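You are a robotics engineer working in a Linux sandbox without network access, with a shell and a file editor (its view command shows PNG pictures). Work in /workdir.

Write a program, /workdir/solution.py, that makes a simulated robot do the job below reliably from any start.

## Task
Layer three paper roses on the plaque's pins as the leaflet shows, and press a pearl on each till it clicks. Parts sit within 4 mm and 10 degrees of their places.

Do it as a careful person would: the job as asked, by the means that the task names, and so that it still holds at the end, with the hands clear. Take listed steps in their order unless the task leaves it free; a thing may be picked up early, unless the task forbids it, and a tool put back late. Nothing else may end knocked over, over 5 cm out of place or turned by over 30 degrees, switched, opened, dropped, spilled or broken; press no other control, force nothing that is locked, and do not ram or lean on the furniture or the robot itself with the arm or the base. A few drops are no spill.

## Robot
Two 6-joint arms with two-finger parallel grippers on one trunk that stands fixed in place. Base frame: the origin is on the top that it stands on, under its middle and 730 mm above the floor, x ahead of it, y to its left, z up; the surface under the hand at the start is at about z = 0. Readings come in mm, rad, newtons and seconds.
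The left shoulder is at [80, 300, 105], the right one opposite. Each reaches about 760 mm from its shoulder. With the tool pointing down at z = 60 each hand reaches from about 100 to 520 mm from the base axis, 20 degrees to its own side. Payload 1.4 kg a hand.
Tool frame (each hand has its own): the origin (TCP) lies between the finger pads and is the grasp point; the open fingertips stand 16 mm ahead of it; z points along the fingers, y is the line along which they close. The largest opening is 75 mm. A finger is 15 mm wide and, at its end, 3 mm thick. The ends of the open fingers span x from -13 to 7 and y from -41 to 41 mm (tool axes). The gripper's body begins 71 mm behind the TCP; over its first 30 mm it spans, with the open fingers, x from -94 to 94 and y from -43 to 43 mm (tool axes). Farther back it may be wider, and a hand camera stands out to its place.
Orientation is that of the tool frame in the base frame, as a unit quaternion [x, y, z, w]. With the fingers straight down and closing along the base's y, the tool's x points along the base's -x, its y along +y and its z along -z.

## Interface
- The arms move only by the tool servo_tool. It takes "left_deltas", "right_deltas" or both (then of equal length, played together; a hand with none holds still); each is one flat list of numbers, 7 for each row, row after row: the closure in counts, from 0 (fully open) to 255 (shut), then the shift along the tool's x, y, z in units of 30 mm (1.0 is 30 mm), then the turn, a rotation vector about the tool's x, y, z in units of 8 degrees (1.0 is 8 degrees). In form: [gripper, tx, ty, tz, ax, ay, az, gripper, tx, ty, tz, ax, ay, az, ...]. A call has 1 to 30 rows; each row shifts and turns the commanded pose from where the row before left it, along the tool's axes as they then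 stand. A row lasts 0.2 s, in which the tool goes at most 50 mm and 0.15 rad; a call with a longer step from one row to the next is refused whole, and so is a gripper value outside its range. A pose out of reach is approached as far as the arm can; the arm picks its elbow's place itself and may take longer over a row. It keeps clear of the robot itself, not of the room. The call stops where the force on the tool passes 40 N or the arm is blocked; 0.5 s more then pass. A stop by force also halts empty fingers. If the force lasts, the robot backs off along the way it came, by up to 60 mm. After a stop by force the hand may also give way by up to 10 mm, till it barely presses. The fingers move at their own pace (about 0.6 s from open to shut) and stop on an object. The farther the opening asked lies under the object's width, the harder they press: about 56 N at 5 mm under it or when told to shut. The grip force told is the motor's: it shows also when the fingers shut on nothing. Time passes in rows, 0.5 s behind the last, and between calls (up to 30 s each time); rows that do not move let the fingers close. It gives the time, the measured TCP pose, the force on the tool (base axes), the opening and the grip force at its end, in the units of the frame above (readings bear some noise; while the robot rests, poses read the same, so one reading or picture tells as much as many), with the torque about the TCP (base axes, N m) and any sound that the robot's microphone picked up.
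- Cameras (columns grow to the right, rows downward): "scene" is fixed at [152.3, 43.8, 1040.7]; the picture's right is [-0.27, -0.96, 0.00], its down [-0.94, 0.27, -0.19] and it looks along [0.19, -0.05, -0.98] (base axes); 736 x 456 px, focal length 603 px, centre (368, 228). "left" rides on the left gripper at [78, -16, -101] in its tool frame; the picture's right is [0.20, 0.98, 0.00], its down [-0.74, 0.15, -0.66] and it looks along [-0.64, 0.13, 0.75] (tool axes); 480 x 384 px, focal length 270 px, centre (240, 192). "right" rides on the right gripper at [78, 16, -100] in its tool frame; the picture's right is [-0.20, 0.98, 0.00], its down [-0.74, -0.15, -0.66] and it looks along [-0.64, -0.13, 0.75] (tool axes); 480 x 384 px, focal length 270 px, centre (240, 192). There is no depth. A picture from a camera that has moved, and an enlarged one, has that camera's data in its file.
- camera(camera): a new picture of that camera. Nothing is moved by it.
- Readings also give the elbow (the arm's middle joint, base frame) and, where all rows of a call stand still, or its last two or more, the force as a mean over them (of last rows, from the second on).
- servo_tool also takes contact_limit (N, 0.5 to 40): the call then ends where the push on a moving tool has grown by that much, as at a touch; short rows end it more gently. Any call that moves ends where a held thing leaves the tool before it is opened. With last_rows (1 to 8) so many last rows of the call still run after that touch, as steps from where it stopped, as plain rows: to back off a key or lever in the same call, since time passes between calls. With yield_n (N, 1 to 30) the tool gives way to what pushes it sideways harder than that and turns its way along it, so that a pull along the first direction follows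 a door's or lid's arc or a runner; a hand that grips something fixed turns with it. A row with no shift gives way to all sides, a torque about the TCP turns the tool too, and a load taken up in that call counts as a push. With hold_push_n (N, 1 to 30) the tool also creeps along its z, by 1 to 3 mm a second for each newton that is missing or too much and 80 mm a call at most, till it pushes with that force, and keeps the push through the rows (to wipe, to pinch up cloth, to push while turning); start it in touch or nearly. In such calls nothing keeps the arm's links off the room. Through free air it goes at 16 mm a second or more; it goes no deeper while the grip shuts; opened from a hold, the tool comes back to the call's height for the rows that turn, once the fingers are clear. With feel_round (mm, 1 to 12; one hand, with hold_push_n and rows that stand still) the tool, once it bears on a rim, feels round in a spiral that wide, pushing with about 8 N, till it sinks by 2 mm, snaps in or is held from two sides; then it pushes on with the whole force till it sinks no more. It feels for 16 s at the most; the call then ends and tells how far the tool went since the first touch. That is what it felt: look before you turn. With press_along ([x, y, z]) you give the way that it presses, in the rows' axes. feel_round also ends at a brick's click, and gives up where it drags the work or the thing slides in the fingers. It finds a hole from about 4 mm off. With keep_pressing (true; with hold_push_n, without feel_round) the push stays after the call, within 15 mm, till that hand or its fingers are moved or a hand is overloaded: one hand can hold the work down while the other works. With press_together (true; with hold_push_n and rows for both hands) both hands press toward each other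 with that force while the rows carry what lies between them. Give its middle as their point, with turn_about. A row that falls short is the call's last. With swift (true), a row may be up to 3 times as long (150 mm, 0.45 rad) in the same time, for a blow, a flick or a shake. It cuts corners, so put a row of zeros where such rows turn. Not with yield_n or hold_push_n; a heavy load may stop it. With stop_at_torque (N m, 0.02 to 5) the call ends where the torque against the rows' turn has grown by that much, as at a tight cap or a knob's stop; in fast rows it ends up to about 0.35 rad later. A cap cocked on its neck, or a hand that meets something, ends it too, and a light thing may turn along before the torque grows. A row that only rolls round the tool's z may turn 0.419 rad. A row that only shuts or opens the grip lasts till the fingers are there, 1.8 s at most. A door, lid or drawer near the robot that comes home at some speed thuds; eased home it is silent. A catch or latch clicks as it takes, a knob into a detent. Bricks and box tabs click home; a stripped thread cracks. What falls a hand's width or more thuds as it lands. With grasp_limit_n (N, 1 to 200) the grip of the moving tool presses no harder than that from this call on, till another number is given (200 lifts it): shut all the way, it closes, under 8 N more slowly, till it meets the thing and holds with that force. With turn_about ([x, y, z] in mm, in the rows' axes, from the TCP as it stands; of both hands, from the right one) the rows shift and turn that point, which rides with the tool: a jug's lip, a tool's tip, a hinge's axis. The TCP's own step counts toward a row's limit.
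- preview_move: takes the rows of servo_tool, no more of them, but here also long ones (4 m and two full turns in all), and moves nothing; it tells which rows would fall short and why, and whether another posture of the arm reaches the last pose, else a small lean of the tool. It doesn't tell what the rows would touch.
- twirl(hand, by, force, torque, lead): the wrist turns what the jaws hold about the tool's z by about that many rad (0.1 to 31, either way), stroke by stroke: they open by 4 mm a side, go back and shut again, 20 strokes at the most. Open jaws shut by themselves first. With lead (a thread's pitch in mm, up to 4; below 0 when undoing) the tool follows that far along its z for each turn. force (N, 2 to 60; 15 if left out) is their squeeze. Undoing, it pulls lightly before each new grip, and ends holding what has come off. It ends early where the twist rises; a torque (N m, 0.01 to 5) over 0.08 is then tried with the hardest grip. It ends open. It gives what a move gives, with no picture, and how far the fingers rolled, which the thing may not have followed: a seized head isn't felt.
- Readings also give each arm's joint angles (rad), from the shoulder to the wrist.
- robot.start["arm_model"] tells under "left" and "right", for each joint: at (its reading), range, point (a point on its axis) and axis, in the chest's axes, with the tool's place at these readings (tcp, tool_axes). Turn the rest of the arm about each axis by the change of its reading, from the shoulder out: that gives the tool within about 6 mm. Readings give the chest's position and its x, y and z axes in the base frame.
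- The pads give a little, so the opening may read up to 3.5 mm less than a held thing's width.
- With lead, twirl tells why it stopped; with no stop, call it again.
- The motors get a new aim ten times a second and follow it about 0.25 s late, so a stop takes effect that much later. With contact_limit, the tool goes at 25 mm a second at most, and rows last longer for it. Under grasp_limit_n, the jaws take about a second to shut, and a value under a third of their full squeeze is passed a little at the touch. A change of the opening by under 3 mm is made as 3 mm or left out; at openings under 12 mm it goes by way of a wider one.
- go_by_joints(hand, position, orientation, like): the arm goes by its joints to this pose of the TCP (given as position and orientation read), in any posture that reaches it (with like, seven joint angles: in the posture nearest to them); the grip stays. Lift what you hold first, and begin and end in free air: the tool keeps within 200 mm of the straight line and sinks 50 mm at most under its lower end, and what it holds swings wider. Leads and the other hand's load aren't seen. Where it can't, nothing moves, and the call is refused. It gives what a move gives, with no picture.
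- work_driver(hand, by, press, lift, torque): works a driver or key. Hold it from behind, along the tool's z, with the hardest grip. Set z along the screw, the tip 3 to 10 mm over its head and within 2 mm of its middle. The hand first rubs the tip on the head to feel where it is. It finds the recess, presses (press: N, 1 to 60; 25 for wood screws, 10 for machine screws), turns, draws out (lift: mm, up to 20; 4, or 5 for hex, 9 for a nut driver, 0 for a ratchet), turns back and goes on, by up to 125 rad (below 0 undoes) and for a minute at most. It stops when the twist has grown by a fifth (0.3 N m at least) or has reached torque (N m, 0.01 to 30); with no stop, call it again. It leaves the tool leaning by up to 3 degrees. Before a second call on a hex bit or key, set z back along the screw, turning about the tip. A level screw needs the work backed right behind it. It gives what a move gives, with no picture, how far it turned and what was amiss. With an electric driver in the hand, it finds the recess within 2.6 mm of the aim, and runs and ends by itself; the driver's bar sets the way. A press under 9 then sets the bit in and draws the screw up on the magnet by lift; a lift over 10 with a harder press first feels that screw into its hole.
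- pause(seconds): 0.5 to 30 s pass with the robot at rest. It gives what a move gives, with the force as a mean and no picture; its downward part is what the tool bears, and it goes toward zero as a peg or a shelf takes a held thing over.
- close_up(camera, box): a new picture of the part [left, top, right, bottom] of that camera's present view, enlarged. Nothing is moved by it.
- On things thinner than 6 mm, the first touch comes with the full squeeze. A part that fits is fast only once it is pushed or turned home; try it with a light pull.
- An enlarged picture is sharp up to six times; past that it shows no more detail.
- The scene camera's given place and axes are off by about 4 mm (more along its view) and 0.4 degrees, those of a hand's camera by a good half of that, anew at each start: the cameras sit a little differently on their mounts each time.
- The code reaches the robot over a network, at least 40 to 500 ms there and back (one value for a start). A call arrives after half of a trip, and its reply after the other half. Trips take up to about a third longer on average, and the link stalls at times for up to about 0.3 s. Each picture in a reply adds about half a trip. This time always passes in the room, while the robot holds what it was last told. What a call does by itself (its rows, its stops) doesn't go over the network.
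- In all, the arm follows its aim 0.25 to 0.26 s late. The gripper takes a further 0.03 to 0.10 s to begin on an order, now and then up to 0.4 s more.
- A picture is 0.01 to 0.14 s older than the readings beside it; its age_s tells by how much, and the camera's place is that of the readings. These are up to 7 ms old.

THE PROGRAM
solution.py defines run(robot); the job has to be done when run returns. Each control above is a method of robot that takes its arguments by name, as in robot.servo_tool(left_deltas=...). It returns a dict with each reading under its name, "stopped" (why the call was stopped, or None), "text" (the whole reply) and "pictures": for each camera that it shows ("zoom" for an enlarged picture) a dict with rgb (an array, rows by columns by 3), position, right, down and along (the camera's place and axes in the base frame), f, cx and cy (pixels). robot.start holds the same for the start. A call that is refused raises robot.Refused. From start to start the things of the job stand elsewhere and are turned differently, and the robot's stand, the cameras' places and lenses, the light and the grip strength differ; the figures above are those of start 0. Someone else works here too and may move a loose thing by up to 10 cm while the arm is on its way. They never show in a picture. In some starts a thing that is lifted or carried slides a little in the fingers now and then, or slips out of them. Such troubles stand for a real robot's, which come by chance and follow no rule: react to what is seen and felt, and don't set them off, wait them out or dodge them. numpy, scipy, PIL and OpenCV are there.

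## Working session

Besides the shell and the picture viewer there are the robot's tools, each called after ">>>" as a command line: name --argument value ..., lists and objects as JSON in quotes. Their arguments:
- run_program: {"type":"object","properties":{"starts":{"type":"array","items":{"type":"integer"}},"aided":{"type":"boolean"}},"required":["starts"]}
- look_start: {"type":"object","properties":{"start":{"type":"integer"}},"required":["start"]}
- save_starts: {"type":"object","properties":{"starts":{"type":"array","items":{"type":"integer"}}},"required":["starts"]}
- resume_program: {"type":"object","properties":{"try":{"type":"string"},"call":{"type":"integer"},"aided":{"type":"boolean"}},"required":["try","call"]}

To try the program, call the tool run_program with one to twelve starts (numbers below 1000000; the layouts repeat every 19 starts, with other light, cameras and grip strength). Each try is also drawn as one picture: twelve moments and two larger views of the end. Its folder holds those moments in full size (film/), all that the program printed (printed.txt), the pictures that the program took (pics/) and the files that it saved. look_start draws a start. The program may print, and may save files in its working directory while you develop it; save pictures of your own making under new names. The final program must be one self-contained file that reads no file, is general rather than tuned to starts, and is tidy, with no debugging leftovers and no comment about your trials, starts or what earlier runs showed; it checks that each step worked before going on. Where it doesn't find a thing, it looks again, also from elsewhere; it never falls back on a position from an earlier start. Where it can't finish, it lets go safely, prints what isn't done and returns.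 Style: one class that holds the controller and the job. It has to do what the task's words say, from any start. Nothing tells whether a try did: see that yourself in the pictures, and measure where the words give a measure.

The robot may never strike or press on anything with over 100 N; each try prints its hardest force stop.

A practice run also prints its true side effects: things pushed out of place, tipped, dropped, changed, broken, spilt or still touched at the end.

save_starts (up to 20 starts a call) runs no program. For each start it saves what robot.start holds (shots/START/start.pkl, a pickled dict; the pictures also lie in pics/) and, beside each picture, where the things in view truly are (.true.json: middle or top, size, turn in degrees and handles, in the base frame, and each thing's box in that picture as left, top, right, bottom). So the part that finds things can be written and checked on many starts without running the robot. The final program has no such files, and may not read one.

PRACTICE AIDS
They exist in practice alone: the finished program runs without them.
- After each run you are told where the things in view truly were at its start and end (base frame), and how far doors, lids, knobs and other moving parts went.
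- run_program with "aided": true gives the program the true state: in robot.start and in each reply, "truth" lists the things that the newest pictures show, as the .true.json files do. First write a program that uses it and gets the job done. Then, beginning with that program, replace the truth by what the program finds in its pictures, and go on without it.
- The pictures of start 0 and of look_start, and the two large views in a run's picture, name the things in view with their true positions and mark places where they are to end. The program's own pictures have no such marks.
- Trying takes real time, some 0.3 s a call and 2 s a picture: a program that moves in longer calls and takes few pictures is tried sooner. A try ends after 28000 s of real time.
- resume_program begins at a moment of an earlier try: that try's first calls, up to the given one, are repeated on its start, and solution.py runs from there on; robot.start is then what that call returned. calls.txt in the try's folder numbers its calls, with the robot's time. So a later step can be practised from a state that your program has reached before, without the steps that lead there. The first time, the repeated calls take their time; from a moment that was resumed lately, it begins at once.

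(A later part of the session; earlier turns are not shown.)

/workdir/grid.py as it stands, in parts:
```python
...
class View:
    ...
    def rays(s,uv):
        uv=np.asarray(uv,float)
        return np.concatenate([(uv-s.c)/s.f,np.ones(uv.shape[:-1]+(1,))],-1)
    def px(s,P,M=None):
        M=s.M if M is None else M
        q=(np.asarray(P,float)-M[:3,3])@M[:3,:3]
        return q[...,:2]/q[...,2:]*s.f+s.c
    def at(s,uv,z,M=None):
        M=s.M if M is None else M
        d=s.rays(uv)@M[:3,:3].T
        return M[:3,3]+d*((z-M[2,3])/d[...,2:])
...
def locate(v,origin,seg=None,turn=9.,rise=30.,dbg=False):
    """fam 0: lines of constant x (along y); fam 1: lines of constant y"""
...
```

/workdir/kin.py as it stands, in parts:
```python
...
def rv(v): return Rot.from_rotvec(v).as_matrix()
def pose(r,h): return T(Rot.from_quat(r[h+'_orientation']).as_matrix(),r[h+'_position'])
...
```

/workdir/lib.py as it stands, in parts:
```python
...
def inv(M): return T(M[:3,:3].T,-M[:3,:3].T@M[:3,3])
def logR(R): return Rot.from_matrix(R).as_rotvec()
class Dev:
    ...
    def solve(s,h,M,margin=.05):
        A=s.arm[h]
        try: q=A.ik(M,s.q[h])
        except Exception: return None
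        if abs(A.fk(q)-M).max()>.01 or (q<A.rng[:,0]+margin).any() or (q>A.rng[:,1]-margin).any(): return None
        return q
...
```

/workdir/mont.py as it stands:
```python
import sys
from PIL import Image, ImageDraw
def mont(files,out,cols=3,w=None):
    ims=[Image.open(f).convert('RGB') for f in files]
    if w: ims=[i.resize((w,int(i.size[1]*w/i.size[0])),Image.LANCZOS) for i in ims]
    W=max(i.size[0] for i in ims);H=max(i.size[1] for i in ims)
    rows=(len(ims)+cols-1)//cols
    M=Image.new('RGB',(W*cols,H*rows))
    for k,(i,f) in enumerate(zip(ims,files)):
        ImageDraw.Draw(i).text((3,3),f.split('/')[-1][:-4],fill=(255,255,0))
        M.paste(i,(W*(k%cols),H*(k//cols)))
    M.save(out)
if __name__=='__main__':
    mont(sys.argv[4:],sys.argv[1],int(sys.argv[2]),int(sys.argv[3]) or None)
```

View /workdir/tmp/a.png

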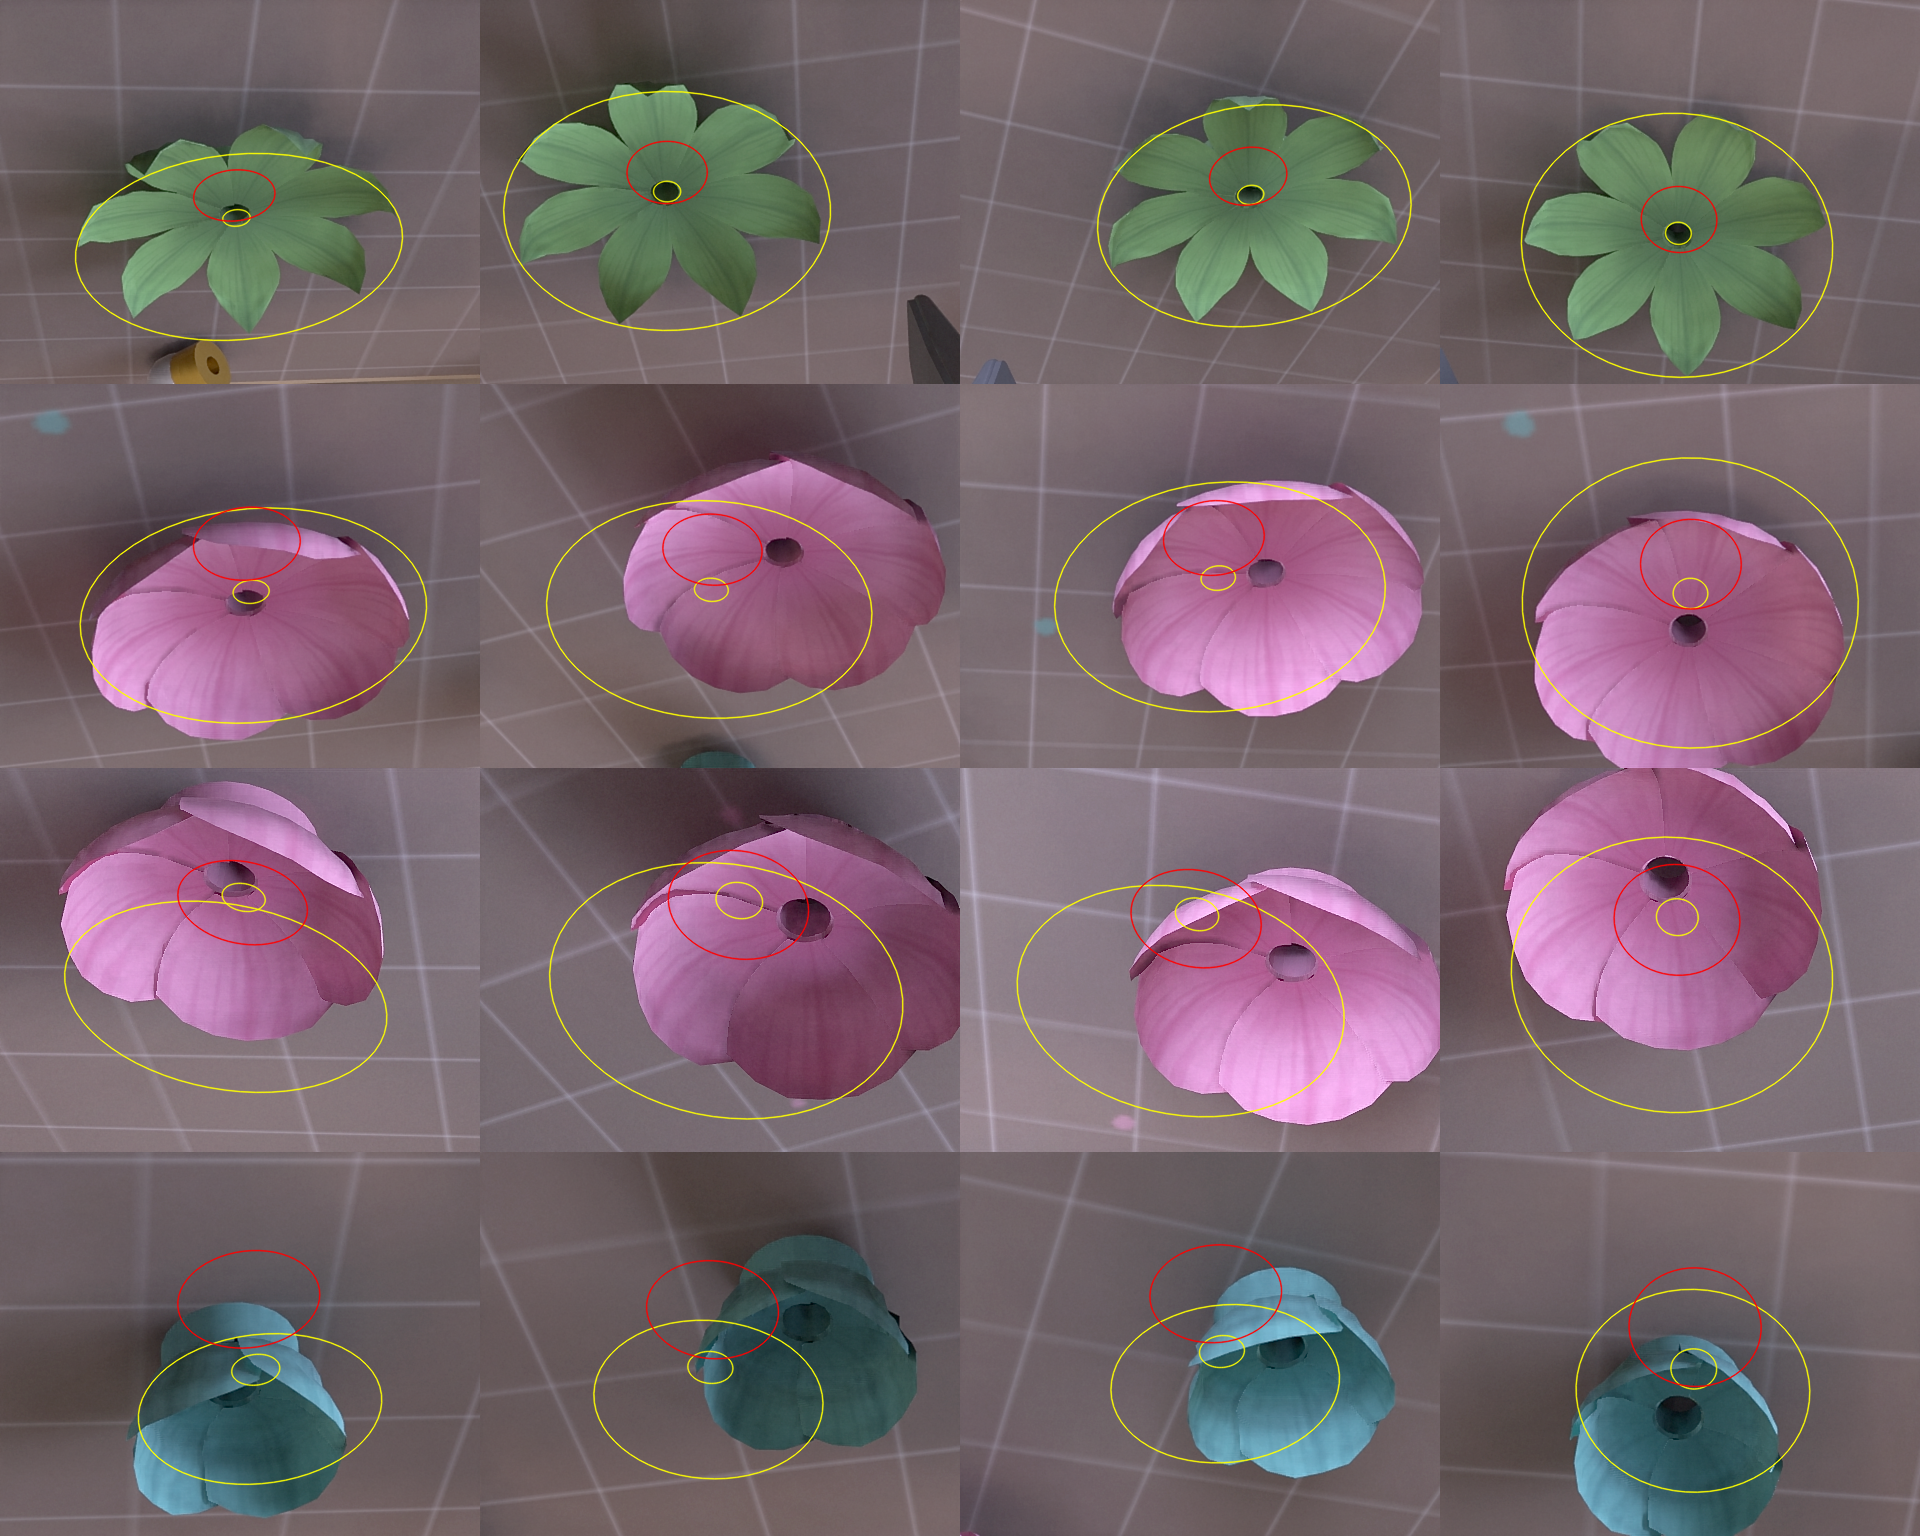

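```bash
cd /workdir; cat > t6.py <<'E'
from lib import *
import cv2
V=pickle.load(open('tmp/V.pkl','rb'))
holes=[[(178,160),(498-360,145),(936-720,147),(1258-1080,176)],[(1623-1440,164),(228,413-288),(589-360,429-288),(905-720,471-288)],[(1252-1080,370-288),(1683-1440,401-288),(249,721-576),(529-360,658-576)],[None,(1324-1080,704-576),(1685-1440,724-576),(179,1062-864)]]
C={}
for (P,L),H in zip(V.items(),holes):
    A=np.zeros((3,3));b=np.zeros(3);rs=[]
    for (i,z,v),u in zip(L,H):
        g=locate(v,np.array([10.,10.]))
        z.M=g['M'].copy()
        X=z.at(np.array(u or (168,160))*4/3,14); sh=np.round((np.array(P[:2])-X[:2])/20)*20; z.M[:2,3]+=sh; v.M=z.M
        print('  ',X[:2]+sh,sh,(z.M[:3,3]-z.told[:3,3]),g['n'],round(g['rms'],2))
        if u:
            d=z.M[:3,:3]@z.rays(np.array(u)*4/3); d/=np.linalg.norm(d); Q=np.eye(3)-np.outer(d,d); A+=Q;b+=Q@z.M[:3,3]; rs.append((Q,z.M[:3,3]))
    X=np.linalg.solve(A,b); print(np.array(P),X,[round(float(np.linalg.norm(Q@(X-c))),2) for Q,c in rs]); C[P]=X
def ring(c,r,z): 
    a=np.linspace(0,2*np.pi,60); return np.c_[c[0]+r*np.cos(a),c[1]+r*np.sin(a),0*a+z]
ims=[]
for (P,L),R in zip(list(V.items())[:4],(29,23.5,18,12.5)):
    for i,z,v in L:
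        im=cv2.resize((255*(z.rgb/255)**.7).astype('u1'),None,fx=1,fy=1)
        X=C[P]
        for r,zz,col in ((R,23,(255,255,0)),(2.5,X[2],(255,255,0)),(7.5,9,(255,0,0))):
            u=z.px(ring(X,r,zz)); cv2.polylines(im,[np.int32(u*16)],True,col,1,cv2.LINE_AA,4)
        ims.append(im)
M=np.vstack([np.hstack(ims[4*k:4*k+4]) for k in range(4)])
cv2.imwrite('tmp/a.png',M[...,::-1])
pickle.dump((V,C),open('tmp/V2.pkl','wb'))
E
python t6.py
```

```text
   [ 453.36 -189.76] [ 0. -0.] [-4.27 -0.95 -1.45] [107, 81] 0.24
   [ 455.59 -189.68] [-20.  -0.] [0.18 2.64 0.7 ] [96, 120] 0.22
   [ 454.64 -190.01] [-20.   0.] [-8.11  3.28 -0.56] [71, 99] 0.19
   [ 455.27 -189.92] [-0. -0.] [-5.8   1.36 -4.81] [117, 104] 0.18
[ 455. -190.   16.] [ 455.08 -189.82   13.68] [0.79, 0.62, 0.51, 0.35]
   [ 341.13 -278.3 ] [0. 0.] [-5.78 -1.19 -1.04] [117, 92] 0.25
   [ 343.21 -278.08] [-0.  0.] [ 0.51 -0.16  0.76] [102, 131] 0.23
   [ 342.71 -277.99] [ 0. -0.] [-7.76  2.85  0.8 ] [91, 95] 0.19
   [ 342.78 -278.3 ] [0. 0.] [-5.7  -0.22 -3.99] [134, 107] 0.21
[ 343. -278.   16.] [ 342.89 -278.26   13.54] [0.69, 0.58, 0.15, 0.17]
   [344.73 172.77] [20. -0.] [ 3.61 -0.1  -0.09] [116, 84] 0.24
   [347.24 171.72] [-0.  0.] [11.33  7.47 -2.11] [82, 130] 0.19
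   [346.88 172.21] [-20.  -0.] [-4.65  0.83 -0.49] [88, 95] 0.18
   [346.91 171.97] [20.  0.] [ 7.08 -0.83  1.01] [138, 121] 0.16
[347. 172.  16.] [347.03 171.96  13.22] [0.9, 0.55, 0.4, 0.26]
   [ 372.65 -221.34] [0. 0.] [-3.96 -0.97 -0.88] [132, 103] 0.26
   [ 377.7  -219.85] [-0. -0.] [0.24 1.93 1.1 ] [101, 137] 0.22
   [ 377.35 -219.93] [-20.  -0.] [-7.99  3.47 -0.11] [101, 118] 0.2
   [ 377.19 -219.83] [-0. -0.] [-5.19  1.12 -4.49] [122, 119] 0.19
[ 377. -220.   16.] [ 377.45 -219.88   13.94] [0.25, 0.12, 0.19]
```

View /workdir/tmp/a.png

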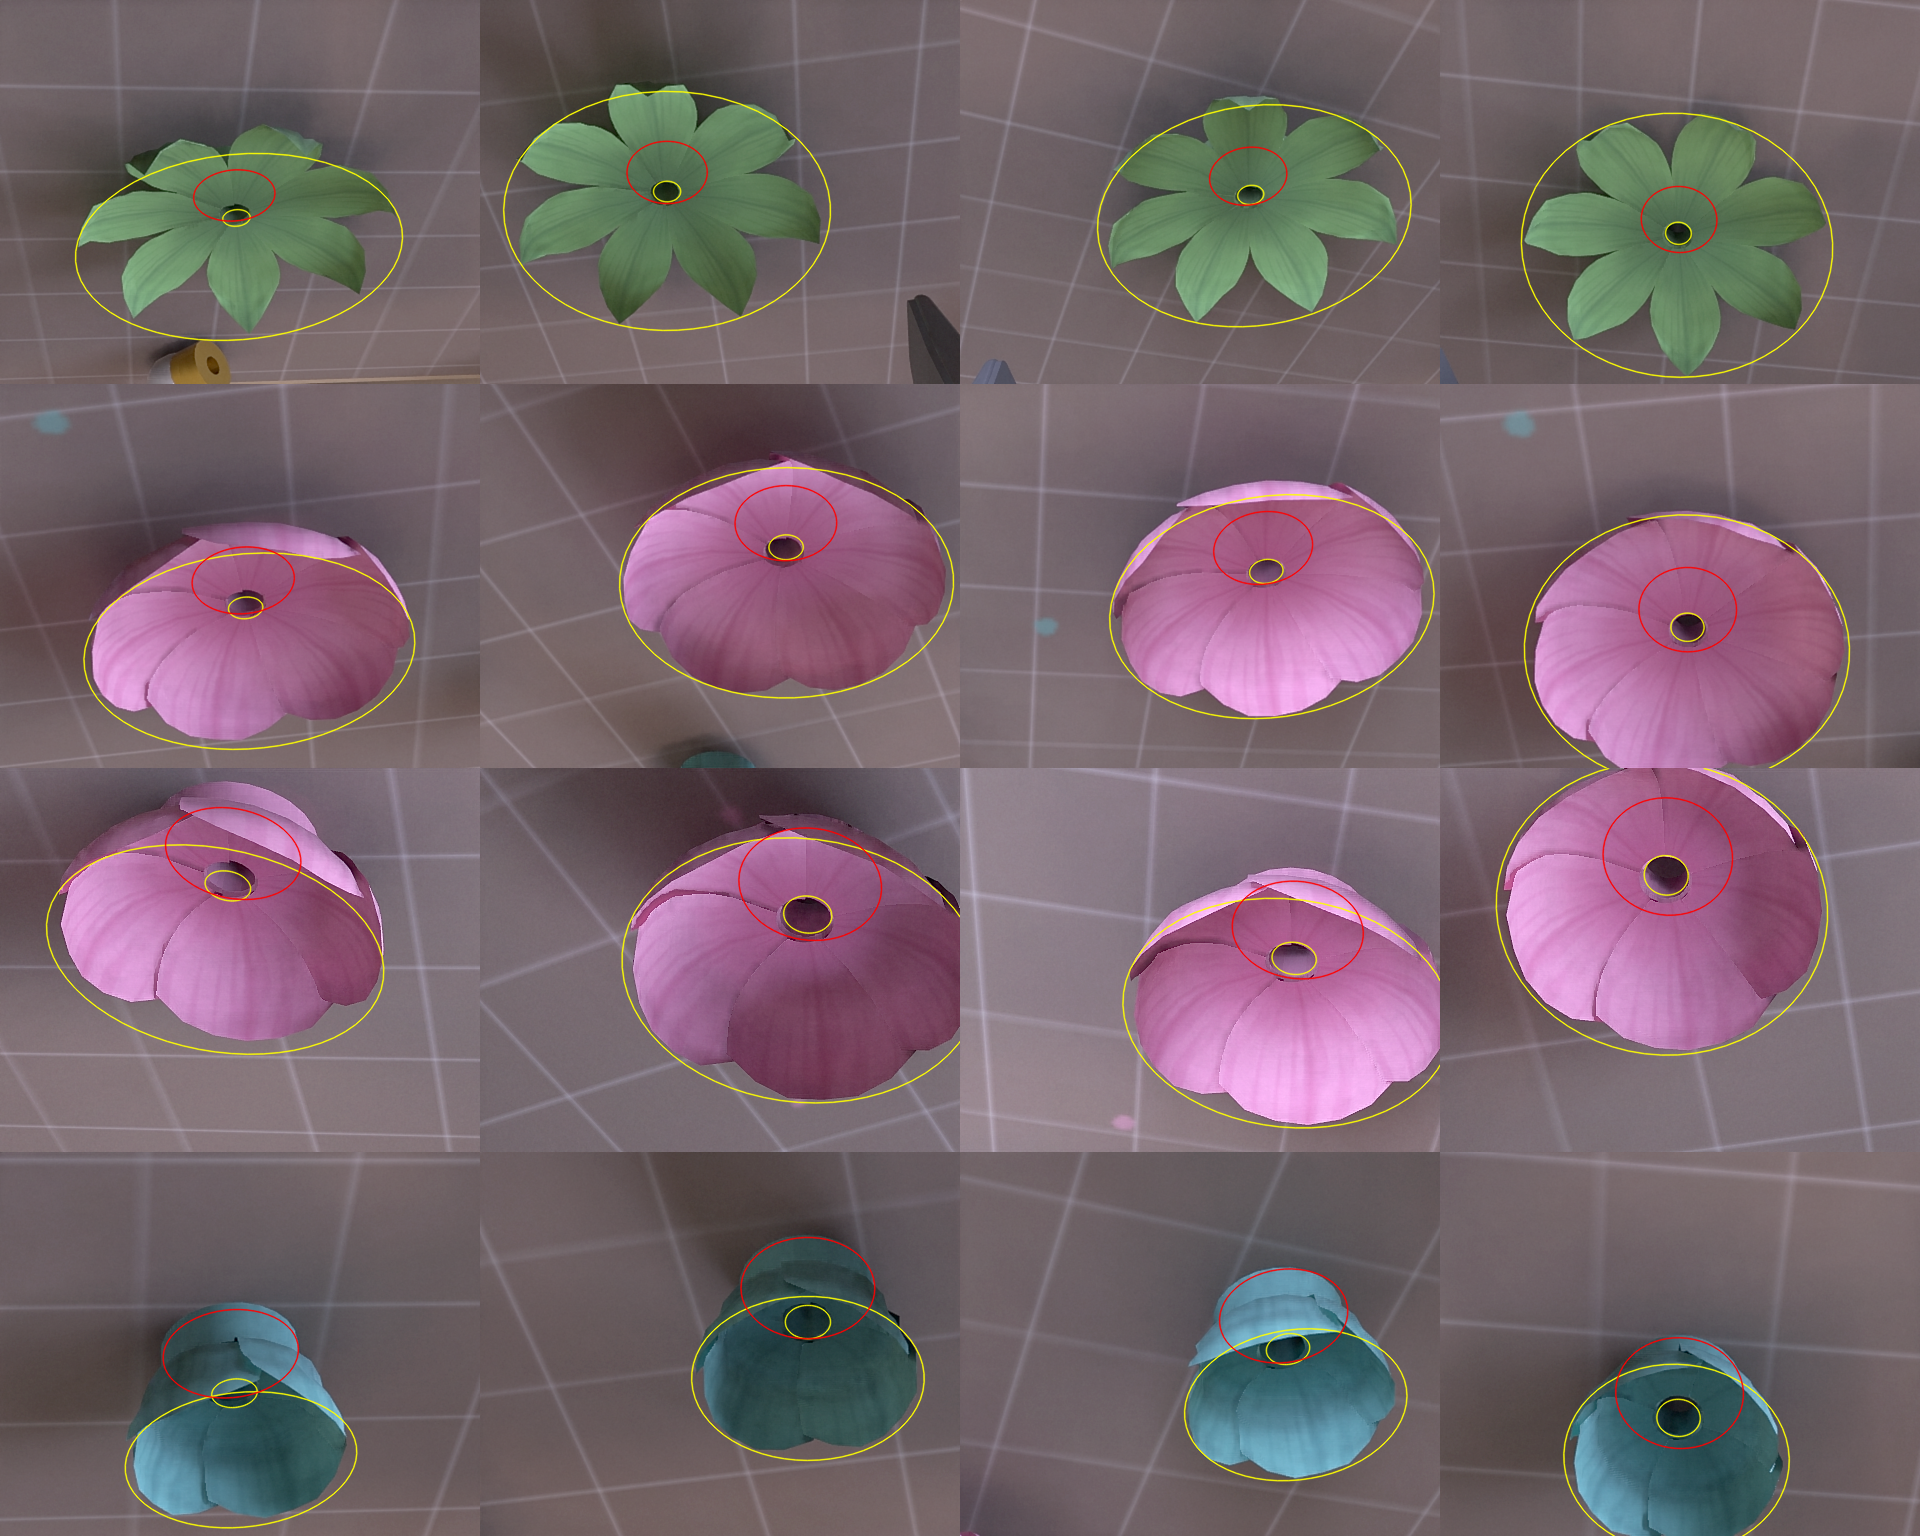

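```bash
cd /workdir; cat > t7.py <<'E'
from lib import *
from scipy.optimize import least_squares
import sys
def fit(views,label):
    D=[]
    for v in views:
        g=locate(v,np.array([10.,10.]))
        if g is None or min(g['n'])<30: continue
        seg=g['seg'][g['inl']]; uv=np.vstack([seg[:,:2],seg[:,2:4]]); fam=np.r_[seg[:,4],seg[:,4]].astype(int)
        P=v.at(uv,9,g['M']); k=np.round((P[np.arange(len(P)),fam]-10)/20)
        D.append((v,g['M'],uv,fam,k))
    D=D[:14]
    def res(x,use):
        g=x[:6]*use; out=[]
        for i,(v,M,uv,fam,k) in enumerate(D):
            p=x[6+6*i:12+6*i]; R=rv(p[3:]/100)@M[:3,:3]; c=M[:3,3]+p[:3]
            n=(uv-v.c-g[3:5])/(v.f*(1+g[0]/100)); r2=(n**2).sum(1,keepdims=True); n=n*(1+g[1]/100*r2+g[5]/100*r2**2)
            d=np.c_[n,np.ones(len(n))]@R.T; t=(9-c[2])/d[:,2]; P=c+d*t[:,None]; idx=np.arange(len(P))
            gg=np.eye(3)[fam]-np.outer(d[idx,fam]/d[:,2],[0,0,1])
            k0=np.where(fam==0,np.round(M[0,3]/20),np.round(M[1,3]/20))
            e=P[idx,fam]-10-20*k-(k-k0)*20*g[2]/100*(fam==1)
            out.append(e*v.f/t/np.linalg.norm(gg,axis=1))
        return np.concatenate(out+[x[:6]*1e-3])
    for use in ([0,0,0,0,0,0],[1,0,0,0,0,0],[0,1,0,0,0,0],[0,0,1,0,0,0],[1,1,1,0,0,0],[1,1,1,1,1,1]):
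        s=least_squares(res,np.zeros(6+6*len(D)),args=(np.array(use),),method='lm')
        print(label,use,round(float(np.sqrt(np.mean(s.fun**2))),4),s.x[:6])
for run in ('005_start0','005_start5','009_start14'):
    log=pickle.load(open(f'runs/{run}/log.pkl','rb'))
    for h in ('left','right'):
        vs=[View(r['pictures'][h]) for n,k,r in log if n=='camera' and h in r['pictures']]
        print(vs[0].f,vs[0].c); fit(vs,run+h)
E
time python t7.py
```

```text
270.1 [239.5 191.5]
005_start0left [0, 0, 0, 0, 0, 0] 0.1988 [0. 0. 0. 0. 0. 0.]
005_start0left [1, 0, 0, 0, 0, 0] 0.1988 [-0.03  0.    0.    0.    0.    0.  ]
005_start0left [0, 1, 0, 0, 0, 0] 0.1988 [0.   0.02 0.   0.   0.   0.  ]
005_start0left [0, 0, 1, 0, 0, 0] 0.1988 [ 0.    0.   -0.01  0.    0.    0.  ]
005_start0left [1, 1, 1, 0, 0, 0] 0.1988 [-0.02  0.01 -0.01  0.    0.    0.  ]
005_start0left [1, 1, 1, 1, 1, 1] 0.1986 [ 0.1  -0.04 -0.01 -0.01  0.34  0.06]
270.1 [239.5 191.5]
005_start0right [0, 0, 0, 0, 0, 0] 0.179 [0. 0. 0. 0. 0. 0.]
005_start0right [1, 0, 0, 0, 0, 0] 0.179 [-0.01  0.    0.    0.    0.    0.  ]
005_start0right [0, 1, 0, 0, 0, 0] 0.179 [0.   0.01 0.   0.   0.   0.  ]
005_start0right [0, 0, 1, 0, 0, 0] 0.1789 [ 0.    0.   -0.02  0.    0.    0.  ]
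005_start0right [1, 1, 1, 0, 0, 0] 0.1789 [-0.    0.01 -0.02  0.    0.    0.  ]
005_start0right [1, 1, 1, 1, 1, 1] 0.1788 [-0.06  0.06 -0.02  0.05 -0.18 -0.05]
270.1 [239.5 191.5]
005_start5left [0, 0, 0, 0, 0, 0] 0.1861 [0. 0. 0. 0. 0. 0.]
005_start5left [1, 0, 0, 0, 0, 0] 0.1859 [0.07 0.   0.   0.   0.   0.  ]
005_start5left [0, 1, 0, 0, 0, 0] 0.1861 [ 0.   -0.02  0.    0.    0.    0.  ]
005_start5left [0, 0, 1, 0, 0, 0] 0.1861 [0.   0.   0.01 0.   0.   0.  ]
005_start5left [1, 1, 1, 0, 0, 0] 0.1859 [ 0.07 -0.02  0.01  0.    0.    0.  ]
005_start5left [1, 1, 1, 1, 1, 1] 0.1855 [ 0.29  0.01  0.    0.09  0.57 -0.03]
270.1 [239.5 191.5]
005_start5right [0, 0, 0, 0, 0, 0] 0.1926 [0. 0. 0. 0. 0. 0.]
005_start5right [1, 0, 0, 0, 0, 0] 0.1924 [0.06 0.   0.   0.   0.   0.  ]
005_start5right [0, 1, 0, 0, 0, 0] 0.1924 [ 0.   -0.05  0.    0.    0.    0.  ]
005_start5right [0, 0, 1, 0, 0, 0] 0.1926 [0.   0.   0.01 0.   0.   0.  ]
005_start5right [1, 1, 1, 0, 0, 0] 0.1922 [ 0.04 -0.04  0.    0.    0.    0.  ]
005_start5right [1, 1, 1, 1, 1, 1] 0.1922 [ 0.06 -0.04 -0.    0.03  0.04 -0.  ]
270.1 [239.5 191.5]
009_start14left [0, 0, 0, 0, 0, 0] 0.1775 [0. 0. 0. 0. 0. 0.]
009_start14left [1, 0, 0, 0, 0, 0] 0.1775 [0.02 0.   0.   0.   0.   0.  ]
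009_start14left [0, 1, 0, 0, 0, 0] 0.1775 [ 0.   -0.02  0.    0.    0.    0.  ]
009_start14left [0, 0, 1, 0, 0, 0] 0.1775 [ 0.  0. -0.  0.  0.  0.]
009_start14left [1, 1, 1, 0, 0, 0] 0.1775 [ 0.02 -0.02 -0.    0.    0.    0.  ]
009_start14left [1, 1, 1, 1, 1, 1] 0.177 [-0.12 -0.13 -0.02 -0.06 -0.55  0.11]
270.1 [239.5 191.5]
009_start14right [0, 0, 0, 0, 0, 0] 0.2045 [0. 0. 0. 0. 0. 0.]
009_start14right [1, 0, 0, 0, 0, 0] 0.2044 [0.04 0.   0.   0.   0.   0.  ]
009_start14right [0, 1, 0, 0, 0, 0] 0.2044 [ 0.   -0.04  0.    0.    0.    0.  ]
009_start14right [0, 0, 1, 0, 0, 0] 0.2044 [0.   0.   0.03 0.   0.   0.  ]
009_start14right [1, 1, 1, 0, 0, 0] 0.2043 [ 0.03 -0.03  0.02  0.    0.    0.  ]
009_start14right [1, 1, 1, 1, 1, 1] 0.2042 [ 0.07 -0.06  0.03  0.02  0.22  0.03]
real	0m23.324s
user	0m29.434s
sys	0m0.702s
```

```bash
cd /workdir; python mont.py tmp/a.png 5 380 $(ls runs/009_start5/pics/*zoom.png); python - <<'E'
import json,glob
for s in range(19):
    th={}
    for f in glob.glob(f'shots/{s}/pics/*.true.json'):
        for t in json.load(open(f))['things']: th[(t['name'],tuple(t['centre']))]=t
    print(s,len([k for k in th if 'layer' in k[0] or 'pearl' in k[0]]),[(k[0].replace(' petal layer','').replace(' layer',''),[int(x) for x in k[1]],t['tilt']) for k,t in th.items() if ('layer' in k[0] and (t['tilt']>2 or k[1][2]>17)) or ('pearl' in k[0] and (abs(t['tilt']-89)>4 or k[1][2]!=16))])
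E
```

```text
0 15 [('large yellow', [202, 199, 8], 5), ('medium yellow', [213, 92, 12], 51)]
1 15 []
2 15 [('large yellow', [211, 215, 11], 33)]
3 15 []
4 15 [('large yellow', [199, 197, 8], 3)]
5 15 [('medium teal', [211, 262, 11], 45)]
6 14 []
7 15 [('medium yellow', [212, 55, 11], 48)]
8 13 [('medium teal', [326, 490, 9], 13)]
9 15 [('large yellow', [319, 336, 13], 39)]
10 15 [('pearl cap', [559, -283, 9], 123)]
11 15 [('medium yellow', [210, 204, 11], 36), ('small yellow', [548, 243, 10], 64)]
12 15 [('green leaf', [417, 291, 11], 26), ('green leaf', [208, -82, 11], 24)]
13 15 [('pearl cap', [549, -314, 7], 88)]
14 15 [('pearl cap', [551, 180, 7], 87)]
15 15 []
16 15 []
17 15 [('medium yellow', [210, -131, 11], 36), ('pearl cap', [553, -194, 7], 89)]
18 14 [('green leaf', [441, 389, 12], 28), ('green leaf', [201, -94, 8], 6), ('large yellow', [212, 330, 12], 36), ('medium yellow', [210, 70, 9], 14), ('pearl cap', [555, -20, 9], 0)]
```

View /workdir/tmp/a.png

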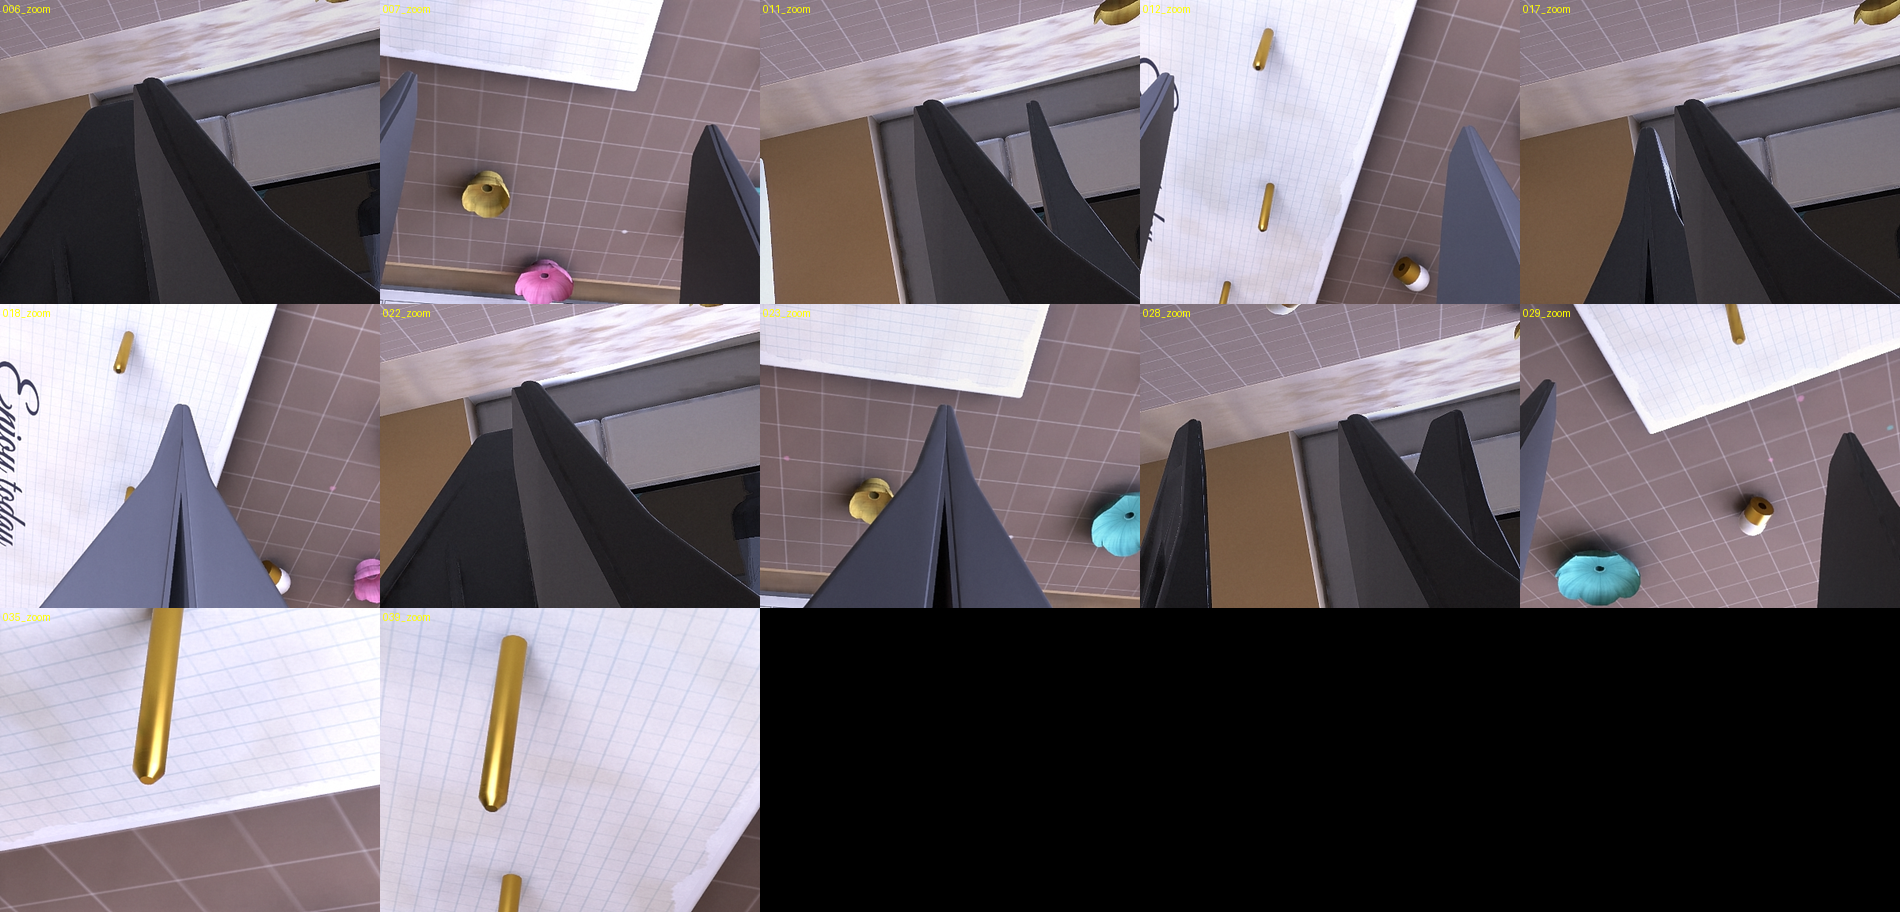

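```bash
cd /workdir; cat > t8.py <<'E'
from lib import *
import cv2
log=pickle.load(open('runs/009_start5/log.pkl','rb'))
Z=[]
for i,(n,k,r) in enumerate(log):
    t=k.get('tag')
    if t=='pin':
        v=View(r['pictures']['left']); g=locate(v,np.array([10.,10.])); v.M=g['M']
    if t=='pinz':
        z=View(r['pictures']['zoom']); z.M=v.M; Z.append(z); print(z.M[:3,3],z.told[:3,3],z.f)
s=480/380
tips=[(148*s,(779-608)*s),((492-380)*s,(808-608)*s)]
for dx in (-20,0,20):
  A=np.zeros((3,3));b=np.zeros(3);rs=[]
  for z,u,sh in zip(Z,tips,(0,dx)):
    c=z.M[:3,3]+[sh,0,0]; d=z.M[:3,:3]@z.rays(np.array(u)); d/=np.linalg.norm(d); Q=np.eye(3)-np.outer(d,d); A+=Q;b+=Q@c; rs.append((Q,c))
  X=np.linalg.solve(A,b); print(X,[np.linalg.norm(Q@(X-c)) for Q,c in rs])
z=Z[1]; tip=z.at(np.array(tips[1]),53)
for zz in (17,19,21,23,25): print(zz,z.at(np.array([(514-380)*s,(646-608)*s]),zz),tip)
print('dist',np.linalg.norm(tip-z.M[:3,3]),'mm/px',((tip-z.M[:3,3])@z.M[:3,2])/z.f)
cv2.imwrite('tmp/a.png',np.hstack([cv2.resize(Z[0].rgb[140:260,130:250,::-1],None,fx=5,fy=5),cv2.resize(Z[1].rgb[170:290,80:200,::-1],None,fx=5,fy=5)]))
ims=[]
for h in ('left','right'):
  for st in range(0,19,2):
    S=pickle.load(open(f'shots/{st}/start.pkl','rb')); ims.append(S['pictures'][h]['rgb'][130:384,60:420])
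cv2.imwrite('tmp/b.png',np.vstack([np.hstack(ims[5*k:5*k+5]) for k in range(4)])[...,::-1])
E
python t8.py
```

```text
[228.61 139.06 143.25] [220.9 133.8 147.5] 1620.8
[329.26 224.25 147.13] [323.7 224.1 148.5] 1620.8
[322.5   84.52  63.97] [np.float64(3.5744261198566267), np.float64(3.5744261198566054)]
[342.4   71.85  52.05] [np.float64(0.10389357884253751), np.float64(0.10389357884254387)]
[362.29  59.18  40.13] [np.float64(3.7822132775416977), np.float64(3.782213277541686)]
17 [343.01  64.12  17.  ] [342.31  73.19  53.  ]
19 [342.8   66.58  19.  ] [342.31  73.19  53.  ]
21 [342.59  69.04  21.  ] [342.31  73.19  53.  ]
23 [342.38  71.5   23.  ] [342.31  73.19  53.  ]
25 [342.17  73.96  25.  ] [342.31  73.19  53.  ]
dist 178.4701186208135 mm/px 0.10970593784919078
```

View /workdir/tmp/a.png

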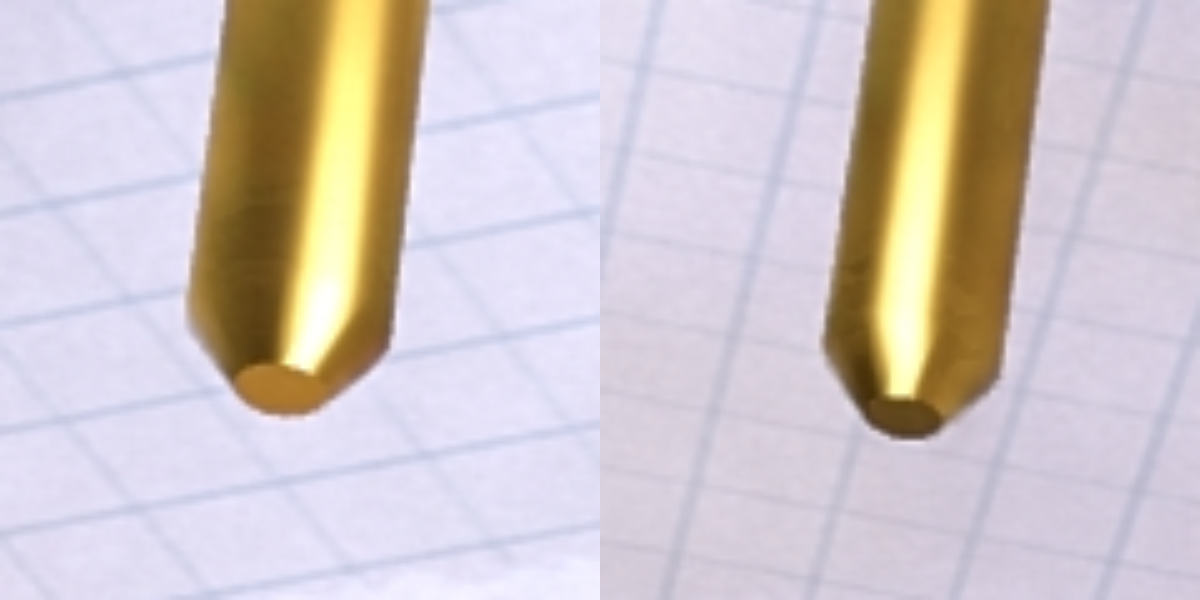

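View /workdir/tmp/b.png

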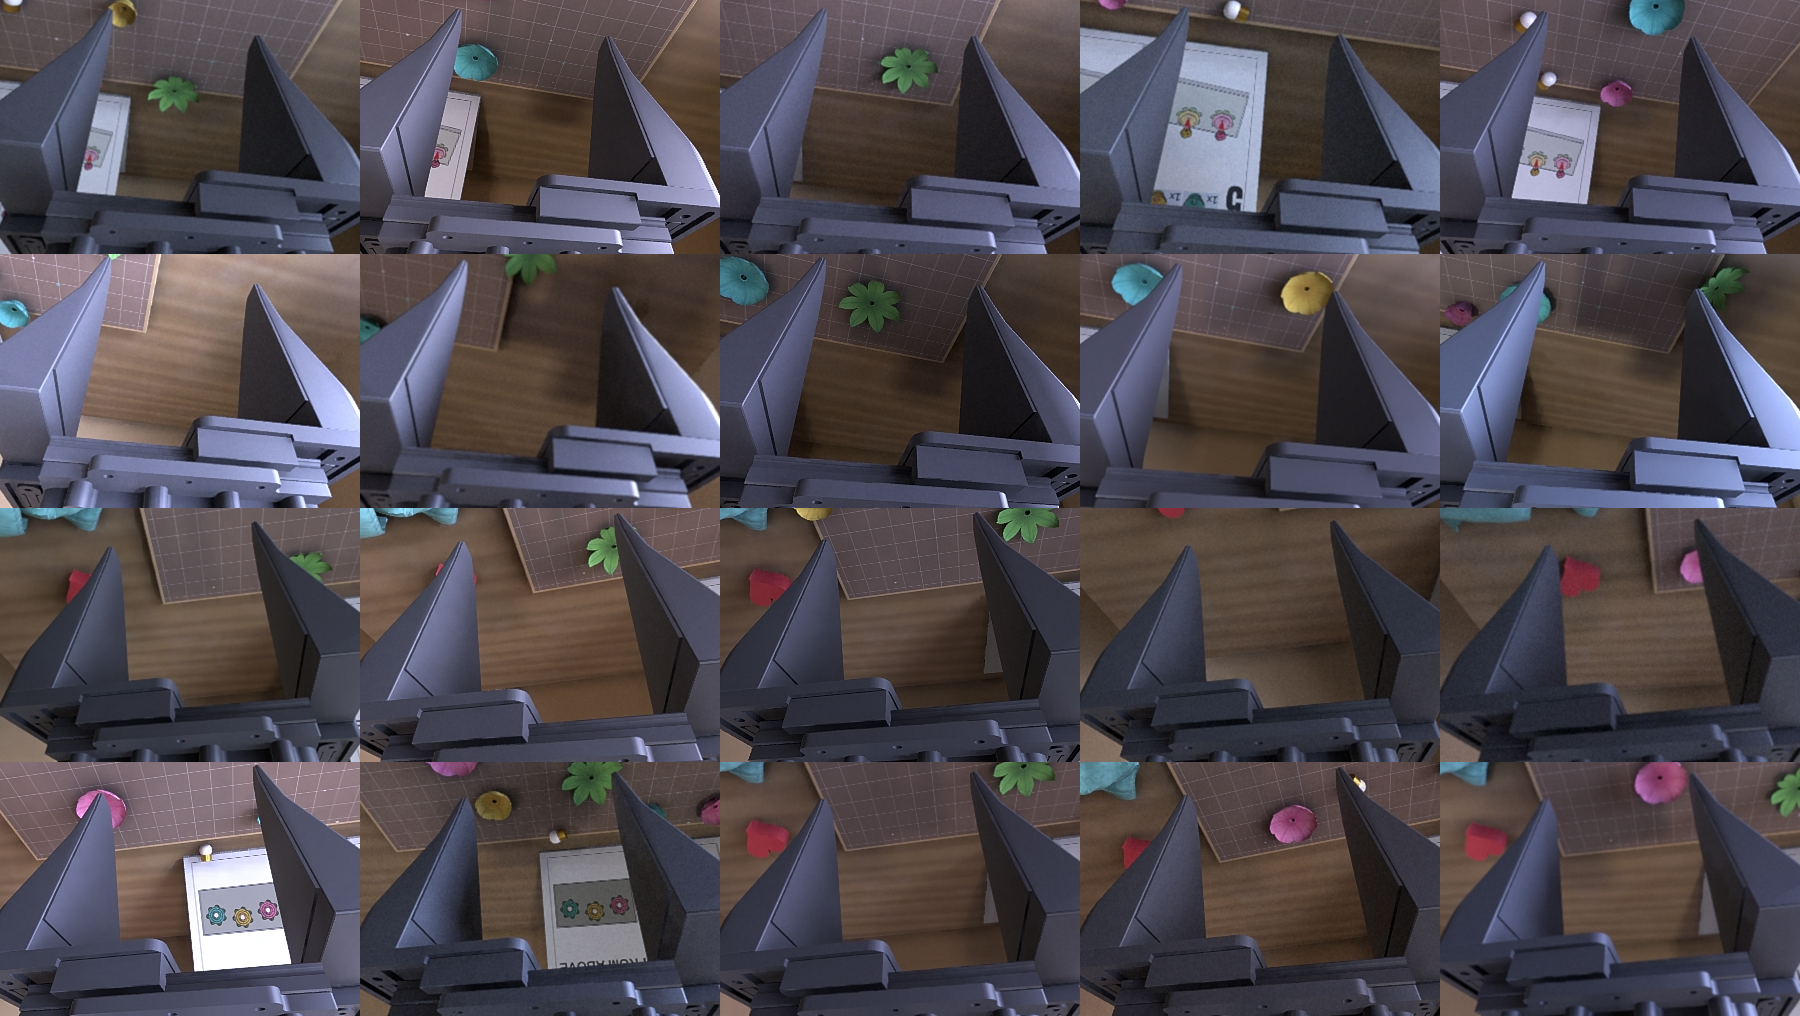

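```bash
cd /workdir; cat > t9.py <<'E'
from lib import *
import cv2
from scipy import ndimage as ndi
for h in ('left','right'):
  G=[]
  for st in range(19):
    S=pickle.load(open(f'shots/{st}/start.pkl','rb')); v=View(S['pictures'][h]); m=inv(pose(S,h))@v.told
    if st==0: m0=m
    if st<8: print(h,st,m[:3,3],np.degrees(logR(m[:3,:3]@m0[:3,:3].T)),v.f,S[h+'_opening'])
    g=np.log(v.rgb.astype('f4')+10); G.append(np.sqrt(sum(ndi.gaussian_gradient_magnitude(g[...,c],1.)**2 for c in range(3))))
  G=np.array(G); 
  boxes={'left':[(150,130,185,180),(305,160,340,210),(245,295,385,350)],'right':[(150,165,185,215),(305,140,340,190),(110,300,240,360)]}[h]
  for st in range(19):
    o=[]
    for (a,b,c,d) in boxes:
        r=cv2.matchTemplate(np.minimum(G[st],.12)[b-14:d+14,a-14:c+14],np.minimum(G[14 if h=='left' else 2],.12)[b:d,a:c],cv2.TM_CCOEFF_NORMED); _,mx,_,l=cv2.minMaxLoc(r); o.append((l[0]-14,l[1]-14))
    print(st,o,end=' | ')
  print()
E
python t9.py
```

```text
left 0 [  77.64  -16.7  -100.73] [0. 0. 0.] 270.1 75.1
left 1 [  78.91  -16.05 -100.77] [-0.06 -0.1   0.  ] 270.1 74.9
left 2 [  77.87  -15.61 -101.2 ] [ 0.   -0.05  0.07] 270.1 75.0
left 3 [  78.5   -15.85 -101.09] [-0.01 -0.03 -0.07] 270.1 75.0
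left 4 [  78.6   -15.65 -100.86] [-0.04 -0.01  0.07] 270.1 74.9
left 5 [  78.74  -15.79 -101.19] [-0.05 -0.06  0.07] 270.1 74.9
left 6 [  77.31  -15.96 -101.27] [-0.08 -0.07  0.03] 270.1 75.0
left 7 [  77.31  -16.46 -100.89] [ 0.06 -0.14  0.18] 270.1 75.1
0 [(6, 9), (0, 7), (-2, -8)] | 1 [(-5, 7), (-8, 12), (-14, 4)] | 2 [(-4, 5), (-11, 8), (-14, -3)] | 3 [(-3, 5), (-3, 6), (-6, 3)] | 4 [(1, 6), (-5, 6), (-5, -2)] | 5 [(-8, 3), (-6, 7), (-13, 12)] | 6 [(4, 3), (2, 4), (3, 2)] | 7 [(4, 6), (-1, 4), (1, -6)] | 8 [(2, 9), (-5, 8), (-4, -3)] | 9 [(6, 9), (1, 7), (0, 1)] | 10 [(5, 2), (-2, 0), (0, -14)] | 11 [(2, 4), (-3, 3), (-3, -9)] | 12 [(1, 4), (-4, 7), (-4, -7)] | 13 [(4, 7), (-1, 2), (3, -8)] | 14 [(0, 0), (0, 0), (0, 0)] | 15 [(-5, 5), (-7, 8), (-13, 3)] | 16 [(-4, 6), (-3, 8), (-6, 11)] | 17 [(-1, 2), (-2, 3), (-3, 0)] | 18 [(-1, 4), (-1, 4), (-2, 6)] | 
right 0 [  77.63   16.06 -100.96] [0. 0. 0.] 270.1 75.1
right 1 [  78.4    15.97 -101.51] [ 0.06  0.07 -0.11] 270.1 74.9
right 2 [  78.64   16.57 -101.19] [ 0.1  -0.02 -0.06] 270.1 75.0
right 3 [  78.49   15.71 -101.76] [ 0.02  0.07 -0.  ] 270.1 75.0
right 4 [  78.67   16.01 -101.13] [0.11 0.03 0.03] 270.1 74.9
right 5 [  78.53   16.06 -101.27] [-0.05  0.06  0.15] 270.1 74.9
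right 6 [  78.43   16.66 -101.33] [ 0.04 -0.02  0.04] 270.1 75.0
right 7 [  77.79   16.45 -101.46] [ 0.03 -0.    0.03] 270.1 75.1
0 [(9, 8), (-1, 14), (7, -13)] | 1 [(0, 0), (-3, 3), (-2, -8)] | 2 [(0, 0), (0, 0), (0, 0)] | 3 [(6, 3), (4, 5), (8, -2)] | 4 [(4, -3), (-1, 0), (3, -12)] | 5 [(2, 2), (0, 6), (2, 2)] | 6 [(7, 6), (-3, 11), (5, -12)] | 7 [(4, -1), (1, -1), (5, -11)] | 8 [(7, 4), (2, 10), (7, -7)] | 9 [(6, 0), (0, 4), (5, -13)] | 10 [(-1, -3), (-1, -1), (-2, -4)] | 11 [(7, 2), (2, 1), (9, -11)] | 12 [(3, 2), (-2, 7), (0, -6)] | 13 [(3, -1), (-3, 5), (0, -13)] | 14 [(2, 3), (-3, 8), (0, -4)] | 15 [(1, -2), (-4, 4), (-3, -14)] | 16 [(5, 0), (2, 0), (7, -8)] | 17 [(1, -3), (-5, -1), (14, 12)] | 18 [(4, 5), (-4, 11), (1, -12)] | 
```

```bash
cd /workdir; cat > t10.py <<'E'
from lib import *
import cv2
log=pickle.load(open('runs/009_start5/log.pkl','rb'))
O=[r['pictures']['left']['rgb'] for n,k,r in log if k.get('tag') and k['tag'][0]=='own']
def big(im):
    im=(255*(im/255)**.6).astype('u1'); x0,y0=100,120
    b=cv2.resize(im[y0:350,x0:400,::-1],None,fx=3,fy=3,interpolation=cv2.INTER_CUBIC)
    for x in range(x0,400,20): cv2.putText(b,str(x),((x-x0)*3+1,10),0,.35,(0,255,255)); cv2.line(b,((x-x0)*3+1,0),((x-x0)*3+1,5),(0,255,255))
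    for y in range(y0,350,20): cv2.putText(b,str(y),(6,(y-y0)*3+4),0,.35,(0,255,255)); cv2.line(b,(0,(y-y0)*3+1),(5,(y-y0)*3+1),(0,255,255))
    return b
cv2.imwrite('tmp/a.png',np.hstack([big(O[1]),big(O[2])]))
E
python t10.py
```

```text
(no output)
```

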